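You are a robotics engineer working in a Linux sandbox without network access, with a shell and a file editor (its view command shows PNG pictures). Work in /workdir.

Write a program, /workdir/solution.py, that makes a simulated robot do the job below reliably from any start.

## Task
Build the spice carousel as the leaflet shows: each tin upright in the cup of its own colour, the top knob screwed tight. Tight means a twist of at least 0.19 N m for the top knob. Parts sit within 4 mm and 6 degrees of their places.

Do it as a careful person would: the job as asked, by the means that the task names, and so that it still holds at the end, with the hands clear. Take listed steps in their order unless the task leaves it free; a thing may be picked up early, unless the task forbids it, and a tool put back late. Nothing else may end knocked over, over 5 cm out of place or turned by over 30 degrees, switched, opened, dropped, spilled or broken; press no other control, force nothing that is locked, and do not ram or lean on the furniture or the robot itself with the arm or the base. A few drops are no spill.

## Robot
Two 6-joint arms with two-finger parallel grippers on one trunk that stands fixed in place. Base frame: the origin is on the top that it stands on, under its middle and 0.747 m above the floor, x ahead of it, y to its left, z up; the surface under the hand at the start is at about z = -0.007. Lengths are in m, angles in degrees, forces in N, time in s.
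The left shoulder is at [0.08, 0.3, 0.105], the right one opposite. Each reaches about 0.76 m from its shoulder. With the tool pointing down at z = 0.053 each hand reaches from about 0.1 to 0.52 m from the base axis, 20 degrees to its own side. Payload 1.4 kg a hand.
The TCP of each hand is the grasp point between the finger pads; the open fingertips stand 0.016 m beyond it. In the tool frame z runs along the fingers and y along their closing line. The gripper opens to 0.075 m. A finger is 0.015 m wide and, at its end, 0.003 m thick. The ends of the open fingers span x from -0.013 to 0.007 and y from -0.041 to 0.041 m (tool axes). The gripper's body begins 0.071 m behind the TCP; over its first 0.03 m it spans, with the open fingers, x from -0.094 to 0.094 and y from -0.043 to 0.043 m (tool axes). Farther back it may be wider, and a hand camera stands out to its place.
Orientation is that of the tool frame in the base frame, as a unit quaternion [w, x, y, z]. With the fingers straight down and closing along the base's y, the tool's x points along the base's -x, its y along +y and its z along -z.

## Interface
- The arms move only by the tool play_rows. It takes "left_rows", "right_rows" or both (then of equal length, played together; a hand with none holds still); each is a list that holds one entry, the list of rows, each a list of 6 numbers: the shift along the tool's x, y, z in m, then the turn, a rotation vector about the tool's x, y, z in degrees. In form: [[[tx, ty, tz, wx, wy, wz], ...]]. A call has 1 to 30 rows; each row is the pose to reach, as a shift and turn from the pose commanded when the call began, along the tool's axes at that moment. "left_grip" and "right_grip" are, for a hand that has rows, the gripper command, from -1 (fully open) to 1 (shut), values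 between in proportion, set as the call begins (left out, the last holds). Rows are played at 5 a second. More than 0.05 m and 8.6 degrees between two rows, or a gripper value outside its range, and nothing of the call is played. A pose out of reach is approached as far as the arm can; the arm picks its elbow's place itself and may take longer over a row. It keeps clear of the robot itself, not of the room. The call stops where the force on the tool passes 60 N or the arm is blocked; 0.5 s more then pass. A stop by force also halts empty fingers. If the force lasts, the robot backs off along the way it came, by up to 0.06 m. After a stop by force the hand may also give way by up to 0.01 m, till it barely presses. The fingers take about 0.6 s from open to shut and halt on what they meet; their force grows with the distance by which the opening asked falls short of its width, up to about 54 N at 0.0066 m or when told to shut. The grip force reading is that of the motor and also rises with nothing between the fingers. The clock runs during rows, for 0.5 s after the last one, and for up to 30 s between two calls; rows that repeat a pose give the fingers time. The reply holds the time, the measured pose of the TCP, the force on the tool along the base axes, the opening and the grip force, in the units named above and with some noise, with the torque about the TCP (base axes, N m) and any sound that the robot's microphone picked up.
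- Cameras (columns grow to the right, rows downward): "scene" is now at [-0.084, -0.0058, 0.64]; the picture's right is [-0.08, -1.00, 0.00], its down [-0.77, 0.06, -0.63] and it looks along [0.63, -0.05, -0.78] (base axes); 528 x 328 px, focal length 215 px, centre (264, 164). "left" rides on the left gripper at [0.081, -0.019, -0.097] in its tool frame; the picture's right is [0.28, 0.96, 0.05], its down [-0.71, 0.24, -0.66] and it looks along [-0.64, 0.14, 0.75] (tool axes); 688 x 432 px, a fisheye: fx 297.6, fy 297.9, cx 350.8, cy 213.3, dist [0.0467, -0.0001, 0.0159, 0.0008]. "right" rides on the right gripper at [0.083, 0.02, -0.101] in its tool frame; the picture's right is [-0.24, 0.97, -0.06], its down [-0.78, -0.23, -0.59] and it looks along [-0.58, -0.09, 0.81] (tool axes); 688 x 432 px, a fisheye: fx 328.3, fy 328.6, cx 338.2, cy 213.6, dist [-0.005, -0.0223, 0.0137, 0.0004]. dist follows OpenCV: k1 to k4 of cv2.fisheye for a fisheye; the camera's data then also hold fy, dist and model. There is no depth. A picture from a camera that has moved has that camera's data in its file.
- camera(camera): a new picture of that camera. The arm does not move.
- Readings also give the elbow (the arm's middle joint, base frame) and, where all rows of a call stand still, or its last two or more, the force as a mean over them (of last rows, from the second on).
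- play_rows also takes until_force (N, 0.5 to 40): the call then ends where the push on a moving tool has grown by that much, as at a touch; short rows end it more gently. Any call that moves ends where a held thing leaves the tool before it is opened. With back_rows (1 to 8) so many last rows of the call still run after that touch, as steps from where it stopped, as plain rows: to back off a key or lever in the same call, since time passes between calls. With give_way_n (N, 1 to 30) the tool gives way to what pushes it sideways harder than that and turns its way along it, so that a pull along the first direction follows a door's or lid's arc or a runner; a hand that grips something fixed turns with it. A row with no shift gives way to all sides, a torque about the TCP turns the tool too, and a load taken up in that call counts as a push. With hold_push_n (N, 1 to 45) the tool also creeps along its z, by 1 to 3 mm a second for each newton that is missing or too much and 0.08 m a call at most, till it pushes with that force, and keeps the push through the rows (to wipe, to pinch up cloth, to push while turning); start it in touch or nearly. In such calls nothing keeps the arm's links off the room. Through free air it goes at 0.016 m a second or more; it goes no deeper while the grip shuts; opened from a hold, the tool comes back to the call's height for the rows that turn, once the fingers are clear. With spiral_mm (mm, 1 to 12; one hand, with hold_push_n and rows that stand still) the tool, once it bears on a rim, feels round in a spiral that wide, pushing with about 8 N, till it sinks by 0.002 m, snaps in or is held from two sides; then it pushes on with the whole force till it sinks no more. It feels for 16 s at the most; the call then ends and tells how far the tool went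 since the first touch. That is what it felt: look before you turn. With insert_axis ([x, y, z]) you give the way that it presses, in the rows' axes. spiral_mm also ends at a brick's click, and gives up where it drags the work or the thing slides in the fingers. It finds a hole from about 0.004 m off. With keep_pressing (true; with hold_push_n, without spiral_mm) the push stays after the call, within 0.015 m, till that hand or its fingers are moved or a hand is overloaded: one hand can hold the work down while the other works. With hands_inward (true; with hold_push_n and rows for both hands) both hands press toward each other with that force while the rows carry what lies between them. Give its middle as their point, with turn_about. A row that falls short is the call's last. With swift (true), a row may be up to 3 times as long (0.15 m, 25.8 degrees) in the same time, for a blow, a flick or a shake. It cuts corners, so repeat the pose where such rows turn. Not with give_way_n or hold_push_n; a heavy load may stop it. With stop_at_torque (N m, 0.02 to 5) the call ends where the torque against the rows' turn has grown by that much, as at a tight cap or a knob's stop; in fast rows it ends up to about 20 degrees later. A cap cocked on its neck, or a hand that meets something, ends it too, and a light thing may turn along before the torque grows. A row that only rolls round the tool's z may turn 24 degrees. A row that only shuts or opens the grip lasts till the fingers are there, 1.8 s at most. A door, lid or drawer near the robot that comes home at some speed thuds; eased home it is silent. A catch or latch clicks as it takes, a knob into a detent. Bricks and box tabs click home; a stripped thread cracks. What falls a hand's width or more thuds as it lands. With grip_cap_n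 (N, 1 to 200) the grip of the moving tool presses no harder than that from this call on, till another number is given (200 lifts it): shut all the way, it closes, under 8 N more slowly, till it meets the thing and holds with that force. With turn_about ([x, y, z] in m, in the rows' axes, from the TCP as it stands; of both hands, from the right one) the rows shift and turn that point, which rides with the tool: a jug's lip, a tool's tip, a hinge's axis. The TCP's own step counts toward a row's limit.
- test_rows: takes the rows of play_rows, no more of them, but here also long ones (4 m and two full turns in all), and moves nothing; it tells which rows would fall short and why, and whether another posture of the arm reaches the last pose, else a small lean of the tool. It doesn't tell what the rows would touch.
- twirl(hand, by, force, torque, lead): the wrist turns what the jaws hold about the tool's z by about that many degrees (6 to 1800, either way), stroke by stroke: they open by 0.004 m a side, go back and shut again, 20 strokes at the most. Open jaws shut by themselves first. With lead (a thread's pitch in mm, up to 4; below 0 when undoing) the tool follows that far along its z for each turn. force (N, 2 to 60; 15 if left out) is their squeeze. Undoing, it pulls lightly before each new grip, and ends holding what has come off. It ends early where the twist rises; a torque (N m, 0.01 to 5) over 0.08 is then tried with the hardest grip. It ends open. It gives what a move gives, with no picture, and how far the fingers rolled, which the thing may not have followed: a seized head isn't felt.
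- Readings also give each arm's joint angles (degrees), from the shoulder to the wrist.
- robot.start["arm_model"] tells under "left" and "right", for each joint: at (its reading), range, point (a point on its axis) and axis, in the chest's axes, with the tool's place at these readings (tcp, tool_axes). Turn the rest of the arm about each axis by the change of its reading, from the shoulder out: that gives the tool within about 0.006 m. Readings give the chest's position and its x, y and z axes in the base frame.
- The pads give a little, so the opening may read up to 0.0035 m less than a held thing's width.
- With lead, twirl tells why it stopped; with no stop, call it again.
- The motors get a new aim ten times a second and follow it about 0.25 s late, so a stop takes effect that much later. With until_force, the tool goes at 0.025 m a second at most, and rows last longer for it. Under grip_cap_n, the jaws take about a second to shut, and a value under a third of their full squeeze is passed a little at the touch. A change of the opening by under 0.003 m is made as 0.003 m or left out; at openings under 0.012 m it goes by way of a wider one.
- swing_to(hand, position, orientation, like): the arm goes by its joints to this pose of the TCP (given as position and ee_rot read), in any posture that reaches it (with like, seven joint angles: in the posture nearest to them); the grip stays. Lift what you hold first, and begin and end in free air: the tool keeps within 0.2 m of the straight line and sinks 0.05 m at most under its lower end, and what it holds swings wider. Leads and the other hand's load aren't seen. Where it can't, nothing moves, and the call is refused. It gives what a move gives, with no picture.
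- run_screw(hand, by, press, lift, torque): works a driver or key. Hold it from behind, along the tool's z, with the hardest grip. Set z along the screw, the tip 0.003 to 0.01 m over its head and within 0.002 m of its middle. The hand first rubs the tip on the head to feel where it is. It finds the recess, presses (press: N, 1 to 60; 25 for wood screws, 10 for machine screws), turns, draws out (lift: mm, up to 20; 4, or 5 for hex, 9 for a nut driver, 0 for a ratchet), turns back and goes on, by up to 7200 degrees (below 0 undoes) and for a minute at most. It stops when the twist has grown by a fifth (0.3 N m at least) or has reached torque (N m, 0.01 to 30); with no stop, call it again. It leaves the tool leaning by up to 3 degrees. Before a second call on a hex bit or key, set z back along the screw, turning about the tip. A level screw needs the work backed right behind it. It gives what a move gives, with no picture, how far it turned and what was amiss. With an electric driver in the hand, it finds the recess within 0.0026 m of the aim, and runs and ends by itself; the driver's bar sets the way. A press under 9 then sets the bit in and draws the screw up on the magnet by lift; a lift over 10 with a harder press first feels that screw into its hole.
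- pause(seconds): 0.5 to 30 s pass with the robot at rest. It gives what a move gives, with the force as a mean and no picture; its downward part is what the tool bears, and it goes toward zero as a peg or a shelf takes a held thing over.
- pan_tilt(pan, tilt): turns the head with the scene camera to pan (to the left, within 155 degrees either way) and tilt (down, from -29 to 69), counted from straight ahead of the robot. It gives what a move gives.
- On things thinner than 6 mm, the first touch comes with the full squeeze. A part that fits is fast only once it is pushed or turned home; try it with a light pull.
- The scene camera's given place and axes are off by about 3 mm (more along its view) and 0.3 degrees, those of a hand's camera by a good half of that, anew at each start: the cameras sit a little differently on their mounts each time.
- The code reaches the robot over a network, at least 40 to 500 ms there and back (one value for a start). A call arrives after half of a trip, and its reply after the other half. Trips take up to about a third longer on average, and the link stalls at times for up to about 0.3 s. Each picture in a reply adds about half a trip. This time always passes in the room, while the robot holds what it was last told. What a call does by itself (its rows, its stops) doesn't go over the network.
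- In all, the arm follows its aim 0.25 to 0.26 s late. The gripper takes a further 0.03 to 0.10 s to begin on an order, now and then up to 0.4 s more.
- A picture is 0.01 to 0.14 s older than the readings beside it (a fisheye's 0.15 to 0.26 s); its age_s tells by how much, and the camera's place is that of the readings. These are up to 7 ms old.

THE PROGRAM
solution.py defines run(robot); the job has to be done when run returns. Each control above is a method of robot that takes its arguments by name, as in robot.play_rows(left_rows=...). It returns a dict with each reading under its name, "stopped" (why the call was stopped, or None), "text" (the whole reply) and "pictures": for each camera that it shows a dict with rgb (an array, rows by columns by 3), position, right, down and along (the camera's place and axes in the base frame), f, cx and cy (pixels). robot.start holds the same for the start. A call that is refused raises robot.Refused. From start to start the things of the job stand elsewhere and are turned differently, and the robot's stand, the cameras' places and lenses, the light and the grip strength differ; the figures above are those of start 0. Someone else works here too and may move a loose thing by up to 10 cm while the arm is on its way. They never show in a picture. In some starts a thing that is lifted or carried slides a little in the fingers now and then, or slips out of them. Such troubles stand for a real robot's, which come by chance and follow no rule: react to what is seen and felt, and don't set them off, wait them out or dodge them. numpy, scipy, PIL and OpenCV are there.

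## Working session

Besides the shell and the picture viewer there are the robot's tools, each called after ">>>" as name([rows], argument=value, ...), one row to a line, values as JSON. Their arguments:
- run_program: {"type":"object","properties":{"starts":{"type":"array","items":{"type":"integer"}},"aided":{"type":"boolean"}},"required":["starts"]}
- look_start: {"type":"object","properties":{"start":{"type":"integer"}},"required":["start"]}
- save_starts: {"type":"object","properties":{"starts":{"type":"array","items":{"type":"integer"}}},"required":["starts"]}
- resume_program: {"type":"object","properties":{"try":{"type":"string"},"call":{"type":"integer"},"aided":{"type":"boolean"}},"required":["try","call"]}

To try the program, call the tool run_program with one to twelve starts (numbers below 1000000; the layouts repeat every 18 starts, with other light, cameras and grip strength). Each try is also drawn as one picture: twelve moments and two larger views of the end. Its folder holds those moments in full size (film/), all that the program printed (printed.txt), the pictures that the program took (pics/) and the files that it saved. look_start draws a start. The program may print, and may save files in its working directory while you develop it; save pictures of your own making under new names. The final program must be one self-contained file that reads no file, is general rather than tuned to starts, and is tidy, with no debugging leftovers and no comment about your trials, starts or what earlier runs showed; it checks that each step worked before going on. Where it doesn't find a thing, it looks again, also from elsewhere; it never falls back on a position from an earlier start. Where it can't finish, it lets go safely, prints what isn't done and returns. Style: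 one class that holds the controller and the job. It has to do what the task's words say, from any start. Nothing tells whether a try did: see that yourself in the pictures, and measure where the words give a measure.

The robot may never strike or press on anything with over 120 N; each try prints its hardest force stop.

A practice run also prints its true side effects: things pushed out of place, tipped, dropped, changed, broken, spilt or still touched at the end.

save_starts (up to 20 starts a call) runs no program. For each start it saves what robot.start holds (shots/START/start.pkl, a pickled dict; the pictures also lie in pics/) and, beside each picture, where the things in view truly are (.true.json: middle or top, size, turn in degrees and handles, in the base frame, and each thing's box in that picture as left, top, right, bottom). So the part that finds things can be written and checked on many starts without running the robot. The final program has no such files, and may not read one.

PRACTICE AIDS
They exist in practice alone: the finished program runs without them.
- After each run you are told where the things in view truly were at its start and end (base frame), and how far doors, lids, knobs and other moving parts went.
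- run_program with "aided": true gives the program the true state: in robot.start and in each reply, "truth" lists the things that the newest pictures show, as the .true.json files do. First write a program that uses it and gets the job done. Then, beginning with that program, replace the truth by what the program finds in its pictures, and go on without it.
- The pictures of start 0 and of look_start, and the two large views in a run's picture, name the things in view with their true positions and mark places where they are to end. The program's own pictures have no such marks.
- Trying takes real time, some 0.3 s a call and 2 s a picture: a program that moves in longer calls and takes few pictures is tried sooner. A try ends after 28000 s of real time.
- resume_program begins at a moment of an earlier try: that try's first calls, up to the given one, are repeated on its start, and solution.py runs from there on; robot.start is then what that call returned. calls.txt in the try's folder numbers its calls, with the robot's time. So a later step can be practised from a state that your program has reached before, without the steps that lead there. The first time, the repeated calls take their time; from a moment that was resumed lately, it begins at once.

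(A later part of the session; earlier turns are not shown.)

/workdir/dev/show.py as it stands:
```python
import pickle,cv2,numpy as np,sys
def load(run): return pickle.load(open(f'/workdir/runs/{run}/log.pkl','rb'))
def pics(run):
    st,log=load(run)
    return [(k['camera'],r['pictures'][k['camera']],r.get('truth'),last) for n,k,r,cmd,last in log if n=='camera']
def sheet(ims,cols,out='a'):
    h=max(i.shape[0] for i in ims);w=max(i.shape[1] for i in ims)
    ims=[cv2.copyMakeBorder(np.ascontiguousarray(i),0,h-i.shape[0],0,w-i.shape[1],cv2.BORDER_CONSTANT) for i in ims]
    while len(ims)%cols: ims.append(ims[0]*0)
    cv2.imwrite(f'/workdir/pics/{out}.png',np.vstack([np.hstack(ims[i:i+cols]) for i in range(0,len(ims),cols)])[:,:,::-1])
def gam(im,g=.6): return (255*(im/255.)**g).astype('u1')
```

>>> run_program(starts=[36,38,39,40,41,42,43,44,45,46,47,48], aided=true)

```text
start 36: the program ran to its end; ended at 89 s after 44 calls; force stops 0; side effects: none; picture: runs/014_start36/film.png
truly, at the start (base frame, m): carousel base middle [0.385, 0.194, 0.095], turned -108.0 degrees; ball race middle [0.099, 0.143, -0.001], turned -8.0 degrees; paprika tin middle [0.22, -0.112, 0.021], turned 116.0 degrees; turmeric tin middle [0.138, 0.063, 0.021], turned 134.0 degrees; oregano tin middle [0.288, -0.291, 0.021], turned -60.0 degrees; cinnamon tin middle [0.465, 0.016, 0.021], turned 67.0 degrees; poppy tin middle [0.38, -0.016, 0.021], turned 176.0 degrees; garlic tin middle [0.333, -0.195, 0.021], turned 26.0 degrees; large turntable middle [0.411, 0.57, 0.011], turned 119.0 degrees; cumin tin middle [0.48, 0.106, 0.021], turned 108.0 degrees; sumac tin middle [0.459, -0.138, 0.021], turned -69.0 degrees; pepper tin middle [0.227, 0.146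, 0.021], turned 146.0 degrees; ginger tin middle [0.325, 0.079, 0.021], turned 144.0 degrees; small turntable middle [0.478, 0.339, 0.021], turned -92.0 degrees; spacer column middle [0.295, -0.071, 0.021], turned 151.0 degrees; brass collar middle [0.346, -0.096, -0.001], turned 178.0 degrees
truly, at the end (base frame, m): carousel base middle [0.385, 0.194, 0.095], turned -108.0 degrees; ball race middle [0.099, 0.143, -0.001], turned -8.0 degrees; paprika tin middle [0.22, -0.112, 0.021], turned 116.0 degrees; turmeric tin middle [0.138, 0.063, 0.021], turned 134.0 degrees; oregano tin middle [0.288, -0.291, 0.021], turned -60.0 degrees; cinnamon tin middle [0.465, 0.016, 0.021], turned 67.0 degrees; poppy tin middle [0.38, -0.016, 0.021], turned 176.0 degrees; garlic tin middle [0.333, -0.195, 0.021], turned 26.0 degrees; large turntable middle [0.411, 0.57, 0.011], turned 119.0 degrees; cumin tin middle [0.48, 0.106, 0.021], turned 108.0 degrees; sumac tin middle [0.459, -0.138, 0.021], turned -69.0 degrees; pepper tin middle [0.227, 0.146, 0.021], turned 146.0 degrees; ginger tin middle [0.325, 0.079, 0.021], turned 144.0 degrees; small turntable middle [0.478, 0.339, 0.021], turned -92.0 degrees; spacer column middle [0.295, -0.071, 0.021], turned 151.0 degrees; brass collar middle [0.346, -0.096, -0.001], turned 178.0 degrees

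start 38: the program ran to its end; ended at 82 s after 44 calls; force stops 0; side effects: none; picture: runs/014_start38/film.png
truly, at the start (base frame, m): carousel base middle [0.326, 0.165, 0.096], turned -75.0 degrees; paprika tin middle [0.389, -0.085, 0.02], turned 47.0 degrees; turmeric tin middle [0.396, 0.051, 0.02], turned 82.0 degrees; oregano tin middle [0.313, 0.002, 0.02], turned 18.0 degrees; cinnamon tin middle [0.306, -0.358, 0.02], turned -129.0 degrees; poppy tin middle [0.222, -0.049, 0.02], turned -39.0 degrees; garlic tin middle [0.555, -0.15, 0.02], turned 161.0 degrees; large turntable middle [0.303, 0.607, 0.011], turned -172.0 degrees; cumin tin middle [0.111, 0.01, 0.02], turned -36.0 degrees; sumac tin middle [0.25, -0.117, 0.02], turned 59.0 degrees; pepper tin middle [0.11, -0.151, 0.02], turned 19.0 degrees; ginger tin middle [0.474, -0.262, 0.02], turned -118.0 degrees; small turntable middle [0.405, 0.362, 0.021], turned -77.0 degrees; spacer column middle [0.457, -0.192, 0.021], turned -61.0 degrees; brass collar middle [0.464, -0.07, -0.001], turned -91.0 degrees; top knob middle [0.356, -0.169, 0.01], turned -63.0 degrees
truly, at the end (base frame, m): carousel base middle [0.326, 0.165, 0.096], turned -75.0 degrees; ball race middle [0.139, 0.358, -0.001], turned 84.0 degrees; paprika tin middle [0.389, -0.085, 0.02], turned 47.0 degrees; turmeric tin middle [0.396, 0.051, 0.02], turned 82.0 degrees; oregano tin middle [0.313, 0.002, 0.02], turned 18.0 degrees; cinnamon tin middle [0.306, -0.358, 0.02], turned -129.0 degrees; poppy tin middle [0.222, -0.049, 0.02], turned -39.0 degrees; garlic tin middle [0.555, -0.15, 0.02], turned 161.0 degrees; large turntable middle [0.303, 0.607, 0.011], turned -172.0 degrees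; cumin tin middle [0.111, 0.01, 0.02], turned -36.0 degrees; sumac tin middle [0.25, -0.117, 0.02], turned 59.0 degrees; pepper tin middle [0.11, -0.151, 0.02], turned 19.0 degrees; ginger tin middle [0.474, -0.262, 0.02], turned -118.0 degrees; small turntable middle [0.405, 0.362, 0.021], turned -77.0 degrees; spacer column middle [0.457, -0.192, 0.021], turned -61.0 degrees; brass collar middle [0.464, -0.07, -0.001], turned -91.0 degrees

start 39: the program ran to its end; ended at 94 s after 44 calls; force stops 0; side effects: none; picture: runs/014_start39/film.png
truly, at the start (base frame, m): carousel base middle [0.227, 0.171, 0.093], turned -30.0 degrees; ball race middle [0.359, 0.007, 0.002], turned -15.0 degrees; paprika tin middle [0.532, -0.203, 0.022], turned -21.0 degrees; turmeric tin middle [0.489, -0.279, 0.022], turned -132.0 degrees; oregano tin middle [0.367, 0.067, 0.022], turned -75.0 degrees; cinnamon tin middle [0.455, 0.003, 0.022], turned 67.0 degrees; poppy tin middle [0.4, -0.175, 0.022], turned 127.0 degrees; garlic tin middle [0.164, -0.453, 0.022], turned -42.0 degrees; large turntable middle [0.274, 0.438, 0.013], turned -114.0 degrees; cumin tin middle [0.366, -0.281, 0.022], turned 57.0 degrees; sumac tin middle [0.144, 0.011, 0.022], turned 52.0 degrees; pepper tin middle [0.208, -0.253, 0.022], turned 95.0 degrees; ginger tin middle [0.434, -0.108, 0.022], turned -7.0 degrees; small turntable middle [0.417, 0.222, 0.023], turned -84.0 degrees; spacer column middle [0.486, -0.099, 0.023], turned -87.0 degrees; brass collar middle [0.21, -0.168, 0.002], turned 163.0 degrees
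truly, at the end (base frame, m): carousel base middle [0.227, 0.171, 0.093], turned -30.0 degrees; ball race middle [0.359, 0.007, 0.002], turned -15.0 degrees; paprika tin middle [0.532, -0.203, 0.022], turned -21.0 degrees; turmeric tin middle [0.489, -0.279, 0.022], turned -132.0 degrees; oregano tin middle [0.367, 0.067, 0.022], turned -75.0 degrees; cinnamon tin middle [0.455, 0.003, 0.022], turned 67.0 degrees; poppy tin middle [0.4, -0.175, 0.022], turned 127.0 degrees; garlic tin middle [0.164, -0.453, 0.022], turned -42.0 degrees; large turntable middle [0.274, 0.438, 0.013], turned -114.0 degrees; cumin tin middle [0.366, -0.281, 0.022], turned 57.0 degrees; sumac tin middle [0.144, 0.011, 0.022], turned 52.0 degrees; pepper tin middle [0.208, -0.253, 0.022], turned 95.0 degrees; ginger tin middle [0.434, -0.108, 0.022], turned -7.0 degrees; small turntable middle [0.417, 0.222, 0.023], turned -84.0 degrees; spacer column middle [0.486, -0.099, 0.023], turned -87.0 degrees; brass collar middle [0.21, -0.168, 0.002], turned 163.0 degrees

start 40: the program ran to its end; ended at 76 s after 44 calls; force stops 0; side effects: none; picture: runs/014_start40/film.png
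truly, at the start (base frame, m): carousel base middle [0.305, 0.115, 0.096], turned -90.0 degrees; ball race middle [0.191, 0.282, 0.004], turned 55.0 degrees; paprika tin middle [0.201, -0.359, 0.024], turned 139.0 degrees; turmeric tin middle [0.424, -0.133, 0.024], turned -13.0 degrees; oregano tin middle [0.149, 0.005, 0.024], turned -15.0 degrees; cinnamon tin middle [0.326, -0.005, 0.024], turned 77.0 degrees; poppy tin middle [0.339, -0.239, 0.024], turned 109.0 degrees; garlic tin middle [0.426, 0.013, 0.024], turned 44.0 degrees; large turntable middle [0.241, 0.54, 0.015], turned 79.0 degrees; cumin tin middle [0.471, -0.199, 0.024], turned -45.0 degrees; sumac tin middle [0.18, 0.1, 0.024], turned 63.0 degrees; pepper tin middle [0.489, -0.055, 0.024], turned -10.0 degrees; ginger tin middle [0.25, -0.067, 0.024], turned -168.0 degrees; small turntable middle [0.425, 0.281, 0.025], turned -77.0 degrees; spacer column middle [0.237, -0.179, 0.025], turned 25.0 degrees; brass collar middle [0.429, 0.158, 0.004], turned -48.0 degrees
truly, at the end (base frame, m): carousel base middle [0.305, 0.115, 0.096], turned -90.0 degrees; ball race middle [0.191, 0.282, 0.004], turned 55.0 degrees; paprika tin middle [0.201, -0.359, 0.024], turned 139.0 degrees; turmeric tin middle [0.424, -0.133, 0.024], turned -13.0 degrees; oregano tin middle [0.149, 0.005, 0.024], turned -15.0 degrees; cinnamon tin middle [0.326, -0.005, 0.024], turned 77.0 degrees; poppy tin middle [0.339, -0.239, 0.024], turned 109.0 degrees; garlic tin middle [0.426, 0.013, 0.024], turned 44.0 degrees; large turntable middle [0.241, 0.54, 0.015], turned 79.0 degrees; cumin tin middle [0.471, -0.199, 0.024], turned -45.0 degrees; sumac tin middle [0.18, 0.1, 0.024], turned 63.0 degrees; pepper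 tin middle [0.489, -0.055, 0.024], turned -10.0 degrees; ginger tin middle [0.25, -0.067, 0.024], turned -168.0 degrees; small turntable middle [0.425, 0.281, 0.025], turned -77.0 degrees; spacer column middle [0.237, -0.179, 0.025], turned 25.0 degrees; brass collar middle [0.429, 0.158, 0.004], turned -48.0 degrees

start 41: the program ran to its end; ended at 83 s after 44 calls; force stops 0; side effects: none; picture: runs/014_start41/film.png
truly, at the start (base frame, m): carousel base middle [0.177, 0.093, 0.095], turned 135.0 degrees; ball race middle [0.482, 0.056, 0.0], turned -156.0 degrees; paprika tin middle [0.38, -0.253, 0.021], turned 10.0 degrees; turmeric tin middle [0.182, -0.471, 0.021], turned -47.0 degrees; oregano tin middle [0.37, -0.163, 0.021], turned 121.0 degrees; cinnamon tin middle [0.291, -0.15, 0.021], turned -83.0 degrees; poppy tin middle [0.276, -0.223, 0.021], turned 53.0 degrees; garlic tin middle [0.176, -0.075, 0.021], turned 95.0 degrees; large turntable middle [0.362, 0.428, 0.012], turned -166.0 degrees; cumin tin middle [0.549, -0.266, 0.021], turned 136.0 degrees; sumac tin middle [0.416, -0.395, 0.021], turned -142.0 degrees; pepper tin middle [0.467, -0.116, 0.021], turned 129.0 degrees; ginger tin middle [0.159, -0.23, 0.021], turned 25.0 degrees; small turntable middle [0.438, 0.183, 0.022], turned -98.0 degrees; spacer column middle [0.322, -0.09, 0.022], turned 92.0 degrees; brass collar middle [0.312, -0.002, 0.0], turned 18.0 degrees
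truly, at the end (base frame, m): carousel base middle [0.177, 0.093, 0.095], turned 135.0 degrees; ball race middle [0.482, 0.056, 0.0], turned -156.0 degrees; paprika tin middle [0.38, -0.253, 0.021], turned 10.0 degrees; turmeric tin middle [0.182, -0.471, 0.021], turned -47.0 degrees; oregano tin middle [0.37, -0.163, 0.021], turned 121.0 degrees; cinnamon tin middle [0.291, -0.15, 0.021], turned -83.0 degrees; poppy tin middle [0.276, -0.223, 0.021], turned 53.0 degrees; garlic tin middle [0.176, -0.075, 0.021], turned 95.0 degrees; large turntable middle [0.362, 0.428, 0.012], turned -166.0 degrees; cumin tin middle [0.549, -0.266, 0.021], turned 136.0 degrees; sumac tin middle [0.416, -0.395, 0.021], turned -142.0 degrees; pepper tin middle [0.467, -0.116, 0.021], turned 129.0 degrees; ginger tin middle [0.159, -0.23, 0.021], turned 25.0 degrees; small turntable middle [0.438, 0.183, 0.022], turned -98.0 degrees; spacer column middle [0.322, -0.09, 0.022], turned 92.0 degrees; brass collar middle [0.312, -0.002, 0.0], turned 18.0 degrees

start 42: the program ran to its end; ended at 74 s after 44 calls; force stops 0; side effects: none; picture: runs/014_start42/film.png
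truly, at the start (base frame, m): carousel base middle [0.288, 0.184, 0.099], turned -54.0 degrees; ball race middle [0.509, 0.23, 0.004], turned 105.0 degrees; paprika tin middle [0.44, 0.18, 0.026], turned -72.0 degrees; turmeric tin middle [0.518, -0.018, 0.026], turned 52.0 degrees; oregano tin middle [0.324, -0.085, 0.026], turned -132.0 degrees; cinnamon tin middle [0.268, 0.011, 0.026], turned -3.0 degrees; poppy tin middle [0.482, 0.069, 0.026], turned 174.0 degrees; garlic tin middle [0.582, -0.039, 0.026], turned 136.0 degrees; large turntable middle [0.162, 0.509, 0.016], turned -120.0 degrees; cumin tin middle [0.113, 0.184, 0.026], turned -49.0 degrees; sumac tin middle [0.437, 0.267, 0.026], turned -26.0 degrees; pepper tin middle [0.176, -0.102, 0.026], turned -10.0 degrees; ginger tin middle [0.321, -0.175, 0.026], turned 78.0 degrees; small turntable middle [0.422, 0.445, 0.026], turned 2.0 degrees; spacer column middle [0.398, -0.081, 0.026], turned 46.0 degrees; brass collar middle [0.34, 0.017, 0.004], turned 159.0 degrees
truly, at the end (base frame, m): carousel base middle [0.288, 0.184, 0.099], turned -54.0 degrees; ball race middle [0.509, 0.23, 0.004], turned 105.0 degrees; paprika tin middle [0.44, 0.18, 0.026], turned -72.0 degrees; turmeric tin middle [0.518, -0.018, 0.026], turned 52.0 degrees; oregano tin middle [0.324, -0.085, 0.026], turned -132.0 degrees; cinnamon tin middle [0.268, 0.011, 0.026], turned -3.0 degrees; poppy tin middle [0.482, 0.069, 0.026], turned 174.0 degrees; garlic tin middle [0.582, -0.039, 0.026], turned 136.0 degrees; large turntable middle [0.162, 0.509, 0.016], turned -120.0 degrees; cumin tin middle [0.113, 0.184, 0.026], turned -49.0 degrees; sumac tin middle [0.437, 0.267, 0.026], turned -26.0 degrees; pepper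 tin middle [0.176, -0.102, 0.026], turned -10.0 degrees; ginger tin middle [0.321, -0.175, 0.026], turned 78.0 degrees; small turntable middle [0.422, 0.445, 0.026], turned 2.0 degrees; spacer column middle [0.398, -0.081, 0.026], turned 46.0 degrees; brass collar middle [0.34, 0.017, 0.004], turned 159.0 degrees

start 43: the program ran to its end; ended at 96 s after 44 calls; force stops 0; side effects: none; picture: runs/014_start43/film.png
truly, at the start (base frame, m): carousel base middle [0.234, 0.164, 0.108], turned 4.0 degrees; ball race middle [0.458, 0.27, 0.006], turned -95.0 degrees; paprika tin middle [0.264, -0.043, 0.029], turned 151.0 degrees; turmeric tin middle [0.504, -0.093, 0.029], turned -115.0 degrees; oregano tin middle [0.207, -0.15, 0.029], turned 58.0 degrees; cinnamon tin middle [0.378, 0.232, 0.029], turned 27.0 degrees; poppy tin middle [0.342, -0.023, 0.029], turned -151.0 degrees; garlic tin middle [0.453, 0.066, 0.029], turned 102.0 degrees; large turntable middle [0.231, 0.672, 0.019], turned -150.0 degrees; cumin tin middle [0.161, -0.026, 0.029], turned 96.0 degrees; sumac tin middle [0.418, -0.151, 0.029], turned 73.0 degrees; pepper tin middle [0.278, 0.346, 0.029], turned 165.0 degrees; ginger tin middle [0.319, 0.074, 0.029], turned -36.0 degrees; small turntable middle [0.398, 0.42, 0.029], turned -89.0 degrees; spacer column middle [0.289, -0.152, 0.029], turned -49.0 degrees; brass collar middle [0.355, 0.185, 0.006], turned 77.0 degrees
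truly, at the end (base frame, m): carousel base middle [0.241, 0.221, 0.108], turned 4.0 degrees; ball race middle [0.458, 0.27, 0.006], turned -95.0 degrees; paprika tin middle [0.264, -0.043, 0.029], turned 151.0 degrees; turmeric tin middle [0.504, -0.093, 0.029], turned -115.0 degrees; oregano tin middle [0.207, -0.15, 0.029], turned 58.0 degrees; cinnamon tin middle [0.378, 0.232, 0.029], turned 27.0 degrees; poppy tin middle [0.342, -0.023, 0.029], turned -151.0 degrees; garlic tin middle [0.453, 0.066, 0.029], turned 102.0 degrees; large turntable middle [0.231, 0.672, 0.019], turned -150.0 degrees; cumin tin middle [0.161, -0.026, 0.029], turned 96.0 degrees; sumac tin middle [0.418, -0.151, 0.029], turned 73.0 degrees; pepper tin middle [0.278, 0.346, 0.029], turned 165.0 degrees; ginger tin middle [0.319, 0.074, 0.029], turned -36.0 degrees; small turntable middle [0.398, 0.42, 0.029], turned -89.0 degrees; spacer column middle [0.289, -0.152, 0.029], turned -49.0 degrees; brass collar middle [0.355, 0.185, 0.006], turned 77.0 degrees

start 44: the program ran to its end; ended at 82 s after 44 calls; force stops 0; side effects: none; picture: runs/014_start44/film.png
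truly, at the start (base frame, m): carousel base middle [0.324, 0.216, 0.104], turned -14.0 degrees; ball race middle [0.452, 0.187, 0.005], turned -53.0 degrees; paprika tin middle [0.448, -0.036, 0.027], turned 76.0 degrees; turmeric tin middle [0.009, -0.163, 0.027], turned -147.0 degrees; oregano tin middle [0.178, 0.277, 0.027], turned -79.0 degrees; cinnamon tin middle [0.164, 0.106, 0.027], turned -5.0 degrees; poppy tin middle [0.267, -0.114, 0.027], turned -137.0 degrees; garlic tin middle [0.456, -0.128, 0.027], turned 47.0 degrees; large turntable middle [0.201, 0.583, 0.017], turned -72.0 degrees; cumin tin middle [0.347, 0.036, 0.027], turned 137.0 degrees; sumac tin middle [0.191, -0.047, 0.027], turned 155.0 degrees; pepper tin middle [0.307, 0.357, 0.027], turned -96.0 degrees; ginger tin middle [0.532, -0.073, 0.027], turned -14.0 degrees; small turntable middle [0.453, 0.404, 0.027], turned -75.0 degrees; spacer column middle [0.356, -0.099, 0.027], turned 141.0 degrees; brass collar middle [0.45, 0.276, 0.005], turned 64.0 degrees
truly, at the end (base frame, m): carousel base middle [0.324, 0.216, 0.104], turned -14.0 degrees; ball race middle [0.452, 0.187, 0.005], turned -53.0 degrees; paprika tin middle [0.448, -0.036, 0.027], turned 76.0 degrees; turmeric tin middle [0.009, -0.163, 0.027], turned -147.0 degrees; oregano tin middle [0.178, 0.277, 0.027], turned -79.0 degrees; cinnamon tin middle [0.164, 0.106, 0.027], turned -5.0 degrees; poppy tin middle [0.267, -0.114, 0.027], turned -137.0 degrees; garlic tin middle [0.456, -0.128, 0.027], turned 47.0 degrees; large turntable middle [0.201, 0.583, 0.017], turned -72.0 degrees; cumin tin middle [0.347, 0.036, 0.027], turned 137.0 degrees; sumac tin middle [0.191, -0.047, 0.027], turned 155.0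 degrees; pepper tin middle [0.307, 0.357, 0.027], turned -96.0 degrees; ginger tin middle [0.532, -0.073, 0.027], turned -14.0 degrees; small turntable middle [0.453, 0.404, 0.027], turned -75.0 degrees; spacer column middle [0.356, -0.099, 0.027], turned 141.0 degrees; brass collar middle [0.45, 0.276, 0.005], turned 64.0 degrees

start 45: the program ran to its end; ended at 79 s after 44 calls; force stops 0; side effects: none; picture: runs/014_start45/film.png
truly, at the start (base frame, m): carousel base middle [0.263, 0.21, 0.107], turned -92.0 degrees; ball race middle [0.284, 0.365, 0.006], turned 13.0 degrees; paprika tin middle [0.167, -0.029, 0.029], turned 122.0 degrees; turmeric tin middle [0.289, 0.044, 0.029], turned -49.0 degrees; oregano tin middle [0.473, 0.029, 0.029], turned -122.0 degrees; cinnamon tin middle [0.473, 0.207, 0.029], turned 147.0 degrees; poppy tin middle [0.477, -0.092, 0.029], turned -96.0 degrees; garlic tin middle [0.432, -0.25, 0.029], turned -85.0 degrees; large turntable middle [0.488, 0.615, 0.019], turned -108.0 degrees; cumin tin middle [0.31, -0.202, 0.029], turned 129.0 degrees; sumac tin middle [0.407, 0.036, 0.029], turned 108.0 degrees; pepper tin middle [0.301, -0.102, 0.029], turned -52.0 degrees; ginger tin middle [0.377, -0.09, 0.029], turned -78.0 degrees; small turntable middle [0.45, 0.35, 0.029], turned -92.0 degrees; spacer column middle [0.28, -0.032, 0.029], turned 68.0 degrees; brass collar middle [0.542, -0.029, 0.006], turned 103.0 degrees
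truly, at the end (base frame, m): carousel base middle [0.263, 0.21, 0.107], turned -92.0 degrees; ball race middle [0.284, 0.365, 0.006], turned 13.0 degrees; paprika tin middle [0.167, -0.029, 0.029], turned 122.0 degrees; turmeric tin middle [0.289, 0.044, 0.029], turned -49.0 degrees; oregano tin middle [0.473, 0.029, 0.029], turned -122.0 degrees; cinnamon tin middle [0.473, 0.207, 0.029], turned 147.0 degrees; poppy tin middle [0.477, -0.092, 0.029], turned -96.0 degrees; garlic tin middle [0.432, -0.25, 0.029], turned -85.0 degrees; large turntable middle [0.488, 0.615, 0.019], turned -108.0 degrees; cumin tin middle [0.31, -0.202, 0.029], turned 129.0 degrees; sumac tin middle [0.407, 0.036, 0.029], turned 108.0 degrees; pepper tin middle [0.301, -0.102, 0.029], turned -52.0 degrees; ginger tin middle [0.377, -0.09, 0.029], turned -78.0 degrees; small turntable middle [0.45, 0.35, 0.029], turned -92.0 degrees; spacer column middle [0.28, -0.032, 0.029], turned 68.0 degrees; brass collar middle [0.542, -0.029, 0.006], turned 103.0 degrees

start 46: the program ran to its end; ended at 80 s after 44 calls; force stops 0; side effects: none; picture: runs/014_start46/film.png
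truly, at the start (base frame, m): carousel base middle [0.17, 0.018, 0.096], turned -122.0 degrees; ball race middle [0.51, -0.114, -0.002], turned 57.0 degrees; turmeric tin middle [0.275, -0.515, 0.02], turned 124.0 degrees; oregano tin middle [0.133, -0.186, 0.02], turned 110.0 degrees; cinnamon tin middle [0.373, -0.327, 0.02], turned -178.0 degrees; poppy tin middle [0.402, -0.454, 0.02], turned -10.0 degrees; garlic tin middle [0.085, -0.563, 0.02], turned 149.0 degrees; large turntable middle [0.248, 0.304, 0.01], turned 85.0 degrees; cumin tin middle [0.287, -0.292, 0.02], turned -170.0 degrees; pepper tin middle [0.51, -0.197, 0.02], turned 40.0 degrees; ginger tin middle [0.457, -0.267, 0.02], turned -135.0 degrees; small turntable middle [0.448, 0.014, 0.021], turned -95.0 degrees; spacer column middle [0.28, -0.178, 0.021], turned 15.0 degrees; brass collar middle [0.337, -0.206, -0.002], turned -147.0 degrees; top knob middle [0.41, -0.138, 0.009], turned 148.0 degrees; leaflet middle [0.649, -0.07, 0.12], turned -89.0 degrees
truly, at the end (base frame, m): carousel base middle [0.17, 0.018, 0.096], turned -122.0 degrees; ball race middle [0.51, -0.114, -0.002], turned 57.0 degrees; paprika tin middle [0.525, -0.416, 0.02], turned -88.0 degrees; turmeric tin middle [0.275, -0.515, 0.02], turned 124.0 degrees; oregano tin middle [0.133, -0.186, 0.02], turned 110.0 degrees; cinnamon tin middle [0.373, -0.327, 0.02], turned -178.0 degrees; poppy tin middle [0.402, -0.454, 0.02], turned -10.0 degrees; garlic tin middle [0.085, -0.563, 0.02], turned 149.0 degrees; large turntable middle [0.248, 0.304, 0.01], turned 85.0 degrees; cumin tin middle [0.287, -0.292, 0.02], turned -170.0 degrees; sumac tin middle [0.144, -0.387, 0.02], turned 22.0 degrees; pepper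 tin middle [0.51, -0.197, 0.02], turned 40.0 degrees; ginger tin middle [0.457, -0.267, 0.02], turned -135.0 degrees; small turntable middle [0.448, 0.014, 0.021], turned -95.0 degrees; spacer column middle [0.28, -0.178, 0.021], turned 15.0 degrees; brass collar middle [0.337, -0.206, -0.002], turned -147.0 degrees

start 47: the program ran to its end; ended at 76 s after 44 calls; force stops 0; side effects: none; picture: runs/014_start47/film.png
truly, at the start (base frame, m): carousel base middle [0.272, 0.117, 0.092], turned -94.0 degrees; ball race middle [0.513, 0.041, -0.003], turned 137.0 degrees; paprika tin middle [0.487, 0.138, 0.018], turned 178.0 degrees; turmeric tin middle [0.253, -0.167, 0.018], turned 160.0 degrees; oregano tin middle [0.477, -0.04, 0.018], turned 119.0 degrees; cinnamon tin middle [0.523, -0.165, 0.018], turned 169.0 degrees; poppy tin middle [0.4, -0.103, 0.018], turned 83.0 degrees; garlic tin middle [0.33, -0.057, 0.018], turned 162.0 degrees; large turntable middle [0.212, 0.493, 0.009], turned 17.0 degrees; cumin tin middle [0.153, -0.214, 0.018], turned 52.0 degrees; sumac tin middle [0.342, -0.404, 0.018], turned -30.0 degrees; pepper tin middle [0.423, 0.169, 0.018], turned 134.0 degrees; ginger tin middle [0.431, -0.184, 0.018], turned 126.0 degrees; small turntable middle [0.451, 0.345, 0.019], turned -90.0 degrees; spacer column middle [0.43, 0.002, 0.019], turned 100.0 degrees; brass collar middle [0.186, -0.049, -0.003], turned 176.0 degrees
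truly, at the end (base frame, m): carousel base middle [0.272, 0.117, 0.092], turned -94.0 degrees; ball race middle [0.513, 0.041, -0.003], turned 137.0 degrees; paprika tin middle [0.487, 0.138, 0.018], turned 178.0 degrees; turmeric tin middle [0.253, -0.167, 0.018], turned 160.0 degrees; oregano tin middle [0.477, -0.04, 0.018], turned 119.0 degrees; cinnamon tin middle [0.523, -0.165, 0.018], turned 169.0 degrees; poppy tin middle [0.4, -0.103, 0.018], turned 83.0 degrees; garlic tin middle [0.33, -0.057, 0.018], turned 162.0 degrees; large turntable middle [0.212, 0.493, 0.009], turned 17.0 degrees; cumin tin middle [0.153, -0.214, 0.018], turned 52.0 degrees; sumac tin middle [0.342, -0.404, 0.018], turned -30.0 degrees; pepper tin middle [0.423, 0.169, 0.018], turned 134.0 degrees; ginger tin middle [0.431, -0.184, 0.018], turned 126.0 degrees; small turntable middle [0.451, 0.345, 0.019], turned -90.0 degrees; spacer column middle [0.43, 0.002, 0.019], turned 100.0 degrees; brass collar middle [0.186, -0.049, -0.003], turned 176.0 degrees

start 48: the program ran to its end; ended at 75 s after 44 calls; force stops 0; side effects: none; picture: runs/014_start48/film.png
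truly, at the start (base frame, m): carousel base middle [0.291, 0.127, 0.101], turned -102.0 degrees; ball race middle [0.393, -0.251, 0.004], turned -5.0 degrees; paprika tin middle [0.369, -0.028, 0.026], turned -94.0 degrees; turmeric tin middle [0.247, -0.344, 0.026], turned -15.0 degrees; oregano tin middle [0.434, -0.048, 0.026], turned 104.0 degrees; cinnamon tin middle [0.205, -0.188, 0.026], turned 16.0 degrees; poppy tin middle [0.42, 0.02, 0.026], turned -86.0 degrees; garlic tin middle [0.291, 0.313, 0.026], turned 152.0 degrees; large turntable middle [0.32, 0.542, 0.016], turned -108.0 degrees; cumin tin middle [0.459, 0.129, 0.026], turned 56.0 degrees; sumac tin middle [0.16, 0.17, 0.026], turned -54.0 degrees; pepper tin middle [0.199, -0.023, 0.026], turned -99.0 degrees; ginger tin middle [0.325, -0.167, 0.026], turned 18.0 degrees; small turntable middle [0.421, 0.326, 0.026], turned -78.0 degrees; spacer column middle [0.386, -0.188, 0.026], turned 160.0 degrees; brass collar middle [0.278, 0.012, 0.004], turned 174.0 degrees
truly, at the end (base frame, m): carousel base middle [0.291, 0.127, 0.101], turned -102.0 degrees; ball race middle [0.393, -0.251, 0.004], turned -5.0 degrees; paprika tin middle [0.369, -0.028, 0.026], turned -94.0 degrees; turmeric tin middle [0.247, -0.344, 0.026], turned -15.0 degrees; oregano tin middle [0.434, -0.048, 0.026], turned 104.0 degrees; cinnamon tin middle [0.205, -0.188, 0.026], turned 16.0 degrees; poppy tin middle [0.42, 0.02, 0.026], turned -86.0 degrees; garlic tin middle [0.291, 0.313, 0.026], turned 152.0 degrees; large turntable middle [0.32, 0.542, 0.016], turned -108.0 degrees; cumin tin middle [0.459, 0.129, 0.026], turned 56.0 degrees; sumac tin middle [0.16, 0.17, 0.026], turned -54.0 degrees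; pepper tin middle [0.199, -0.023, 0.026], turned -99.0 degrees; ginger tin middle [0.325, -0.167, 0.026], turned 18.0 degrees; small turntable middle [0.421, 0.326, 0.026], turned -78.0 degrees; spacer column middle [0.386, -0.188, 0.026], turned 160.0 degrees; brass collar middle [0.278, 0.012, 0.004], turned 174.0 degrees
```

```bash
cd /workdir; for r in runs/014_*; do cat $r/out.txt | sed 's/  */ /g'; done | cut -c1-150
```

```text
1799062890.377228
[1.2 0.4 2. ] [-0.8 -0.3 -0.5] [-0.7 -0.5 -1.3] [ 0.2 -0.5 -1.4] [ 0.3 0.7 -0. ] [0. 0.8 1.1]
[ 1.8 -0. -0.1] [ 0.9 -0.1 0.4] [-0.2 -0.3 0.1] [-1.3 0.3 -1. ] [-0.5 0. -0.3] [-0.4 -0.1 -0.2]
1799062950.6722765
1799062921.455094
[1.6 1. 0.2] [-1.3 -0.6 -1. ] [-0.7 -0.3 -0.9] [-0.4 0.2 0.4] [ 0.1 -0.1 0.5] [ 0.1 -0. 0.5]
[0.6 0.7 0.6] [-0.1 -0.6 0.3] [ 0.2 -0.4 -0.5] [-0.2 -0.1 -0.8] [-0.5 -0.2 -1. ] [0.2 0.6 0.1]
1799062974.783319
1799062856.5435157
[0.6 0.9 0.9] [0.4 0.9 0.9] [-0.2 -1. -1.2] [-0.6 -0.7 -1.1] [0.4 0.1 0. ] [0.1 0.3 0. ]
[ 0. -0.5 -0.4] [-0.4 0.2 0. ] [-0.1 0.2 0.1] [-0. 0.4 0.2] [-0.2 0. 0.4] [-0.2 0. 0.4]
1799062920.0571222
1799062860.1706357
[ 2.4 0.9 -0.1] [ 0.5 -0. -1. ] [-1.4 -0.2 0.5] [-0.9 -0.7 0.5] [-1. 0.4 -0.4] [ 0.6 -0. -0.2]
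[-1.4 -0.4 -0.5] [-0.1 -0.2 -0.3] [0.7 0.2 0.3] [0.2 0.3 0.4] [-0.4 0.4 -1.2] [ 0.1 0.7 -0.4]
1799062914.1881404
1799062855.1425934
[2.3 1.6 1.1] [0. 0.4 0.1] [-1.2 -1. -1.4] [-1.1 -1.1 -1.3] [-0.3 0.6 0.6] [0.1 0.3 0.6]
[ 1.5 -0.4 1.5] [ 0.9 -0.8 1.2] [-0.7 -0. -1.2] [-0.7 0.1 -1.2] [-0.4 0.5 -1.1] [-0.9 -0.1 -0.8]
1799062912.6951647
1799062891.6105127
[0.6 1.2 1.1] [ 0.5 -0. -0.2] [ 0.5 -0. -0.2] [-1.2 -0.6 -1.1] [-1.2 -0.6 -0.2] [ 0.4 -0.1 0.4]
[-1. 0.1 -0.6] [-0.7 0.3 -1.3] [ 0.3 0.1 -0.3] [ 0.4 -0.1 0.1] [ 1.1 -0.2 2.1] [-0.1 -0.8 -0.2]
1799062944.3638291
1799062923.7114751
[2.2 1.3 3. ] [-0.8 -0.7 -0.3] [-0.9 -0.7 -0.8] [-0.7 -0.6 -1.3] [ 0.1 -0. -1.4] [ 0.1 -0. -1.3]
[ 1.4 -0.6 0.4] [-0.4 -0.9 0.1] [ 0. -0. 0.4] [-1. 0.3 -0.1] [-0.8 0.8 -0.7] [-0.6 0.9 -0.6]
1799062983.552155
1799062925.4871578
[2.1 1.8 0.6] [-0.5 0.6 -0.6] [-0.7 -0.9 -0.9] [-0.9 -0.2 -1.1] [-0. -0. 0.7] [ 0.7 -0.8 0.5]
[-1.4 -0.3 -0.5] [ 0.5 -0.2 -1.1] [ 0.7 -0.6 0.2] [0.3 0. 1.7] [-0.4 0.9 -0.2] [-0.9 0.3 -0.2]
1799062977.3692427
1799062856.7784784
[0.9 1.7 1. ] [-1. -0. -0.2] [-0.1 -0.7 -0.7] [-0.1 -1. -1.3] [-0. 0.1 0.6] [-0.1 0.2 0.5]
[ 0.7 0.1 -0.8] [-0.4 -0.3 -0.6] [0.4 0.2 0.7] [-0.6 -0.2 0.4] [-0.4 0.2 0.3] [-0.3 0.2 0.3]
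1799062912.2969267
1799062887.6721573
[0.9 1.6 0.5] [ 0.6 -0.1 -0.3] [-0.8 -1.5 -1. ] [-0. -0.2 -0.3] [-0.4 -0. -0.3] [-0.8 0.1 0.2]
[-0.3 -0.5 -1.8] [ 0.5 -0.4 0.6] [ 0.3 -0.5 0.6] [-0.7 1. 0.4] [-0.7 0.8 0.5] [-0.6 0.3 0.3]
1799062944.8978822
1799062925.5883071
[-0.1 2.1 1.5] [ 0.1 -0.7 0.3] [ 0.1 -0.6 0.3] [-0.8 -0.1 -1.4] [-0.7 -0.2 -1.4] [ 0.4 -0. -1. ]
[ 1.5 0.3 -1.2] [ 0. -0.7 -1.2] [-0.7 -0.7 0.2] [ 0. -0. 0.3] [0. 0. 0.4] [0.1 0.3 0.4]
1799062975.7600968
1799062889.1108675
[2. 2.1 0.9] [ 0.2 -0.2 0.4] [-0.2 -0.6 0.2] [-0.5 -0. -0. ] [-0.6 -0. -0. ] [ 0.2 -0.4 -0.8]
[-0. 0.6 -1. ] [-0.1 -0.9 0.4] [ 0.2 -0.6 -0.3] [-0.3 -0.3 -0.2] [0.1 0.7 0.8] [ 0.2 0.6 -0.7]
1799062941.139603
```

```bash
cd /workdir
python -c "
import sys;sys.path.insert(0,'dev')
from show import *
import glob
F=sorted(glob.glob('runs/014_start42/pics/*.png'))[3:]
sheet([cv2.resize(cv2.imread(f)[:,:,::-1],(440,274),interpolation=cv2.INTER_AREA) for f in F],4)"
```

```text
(no output)
```

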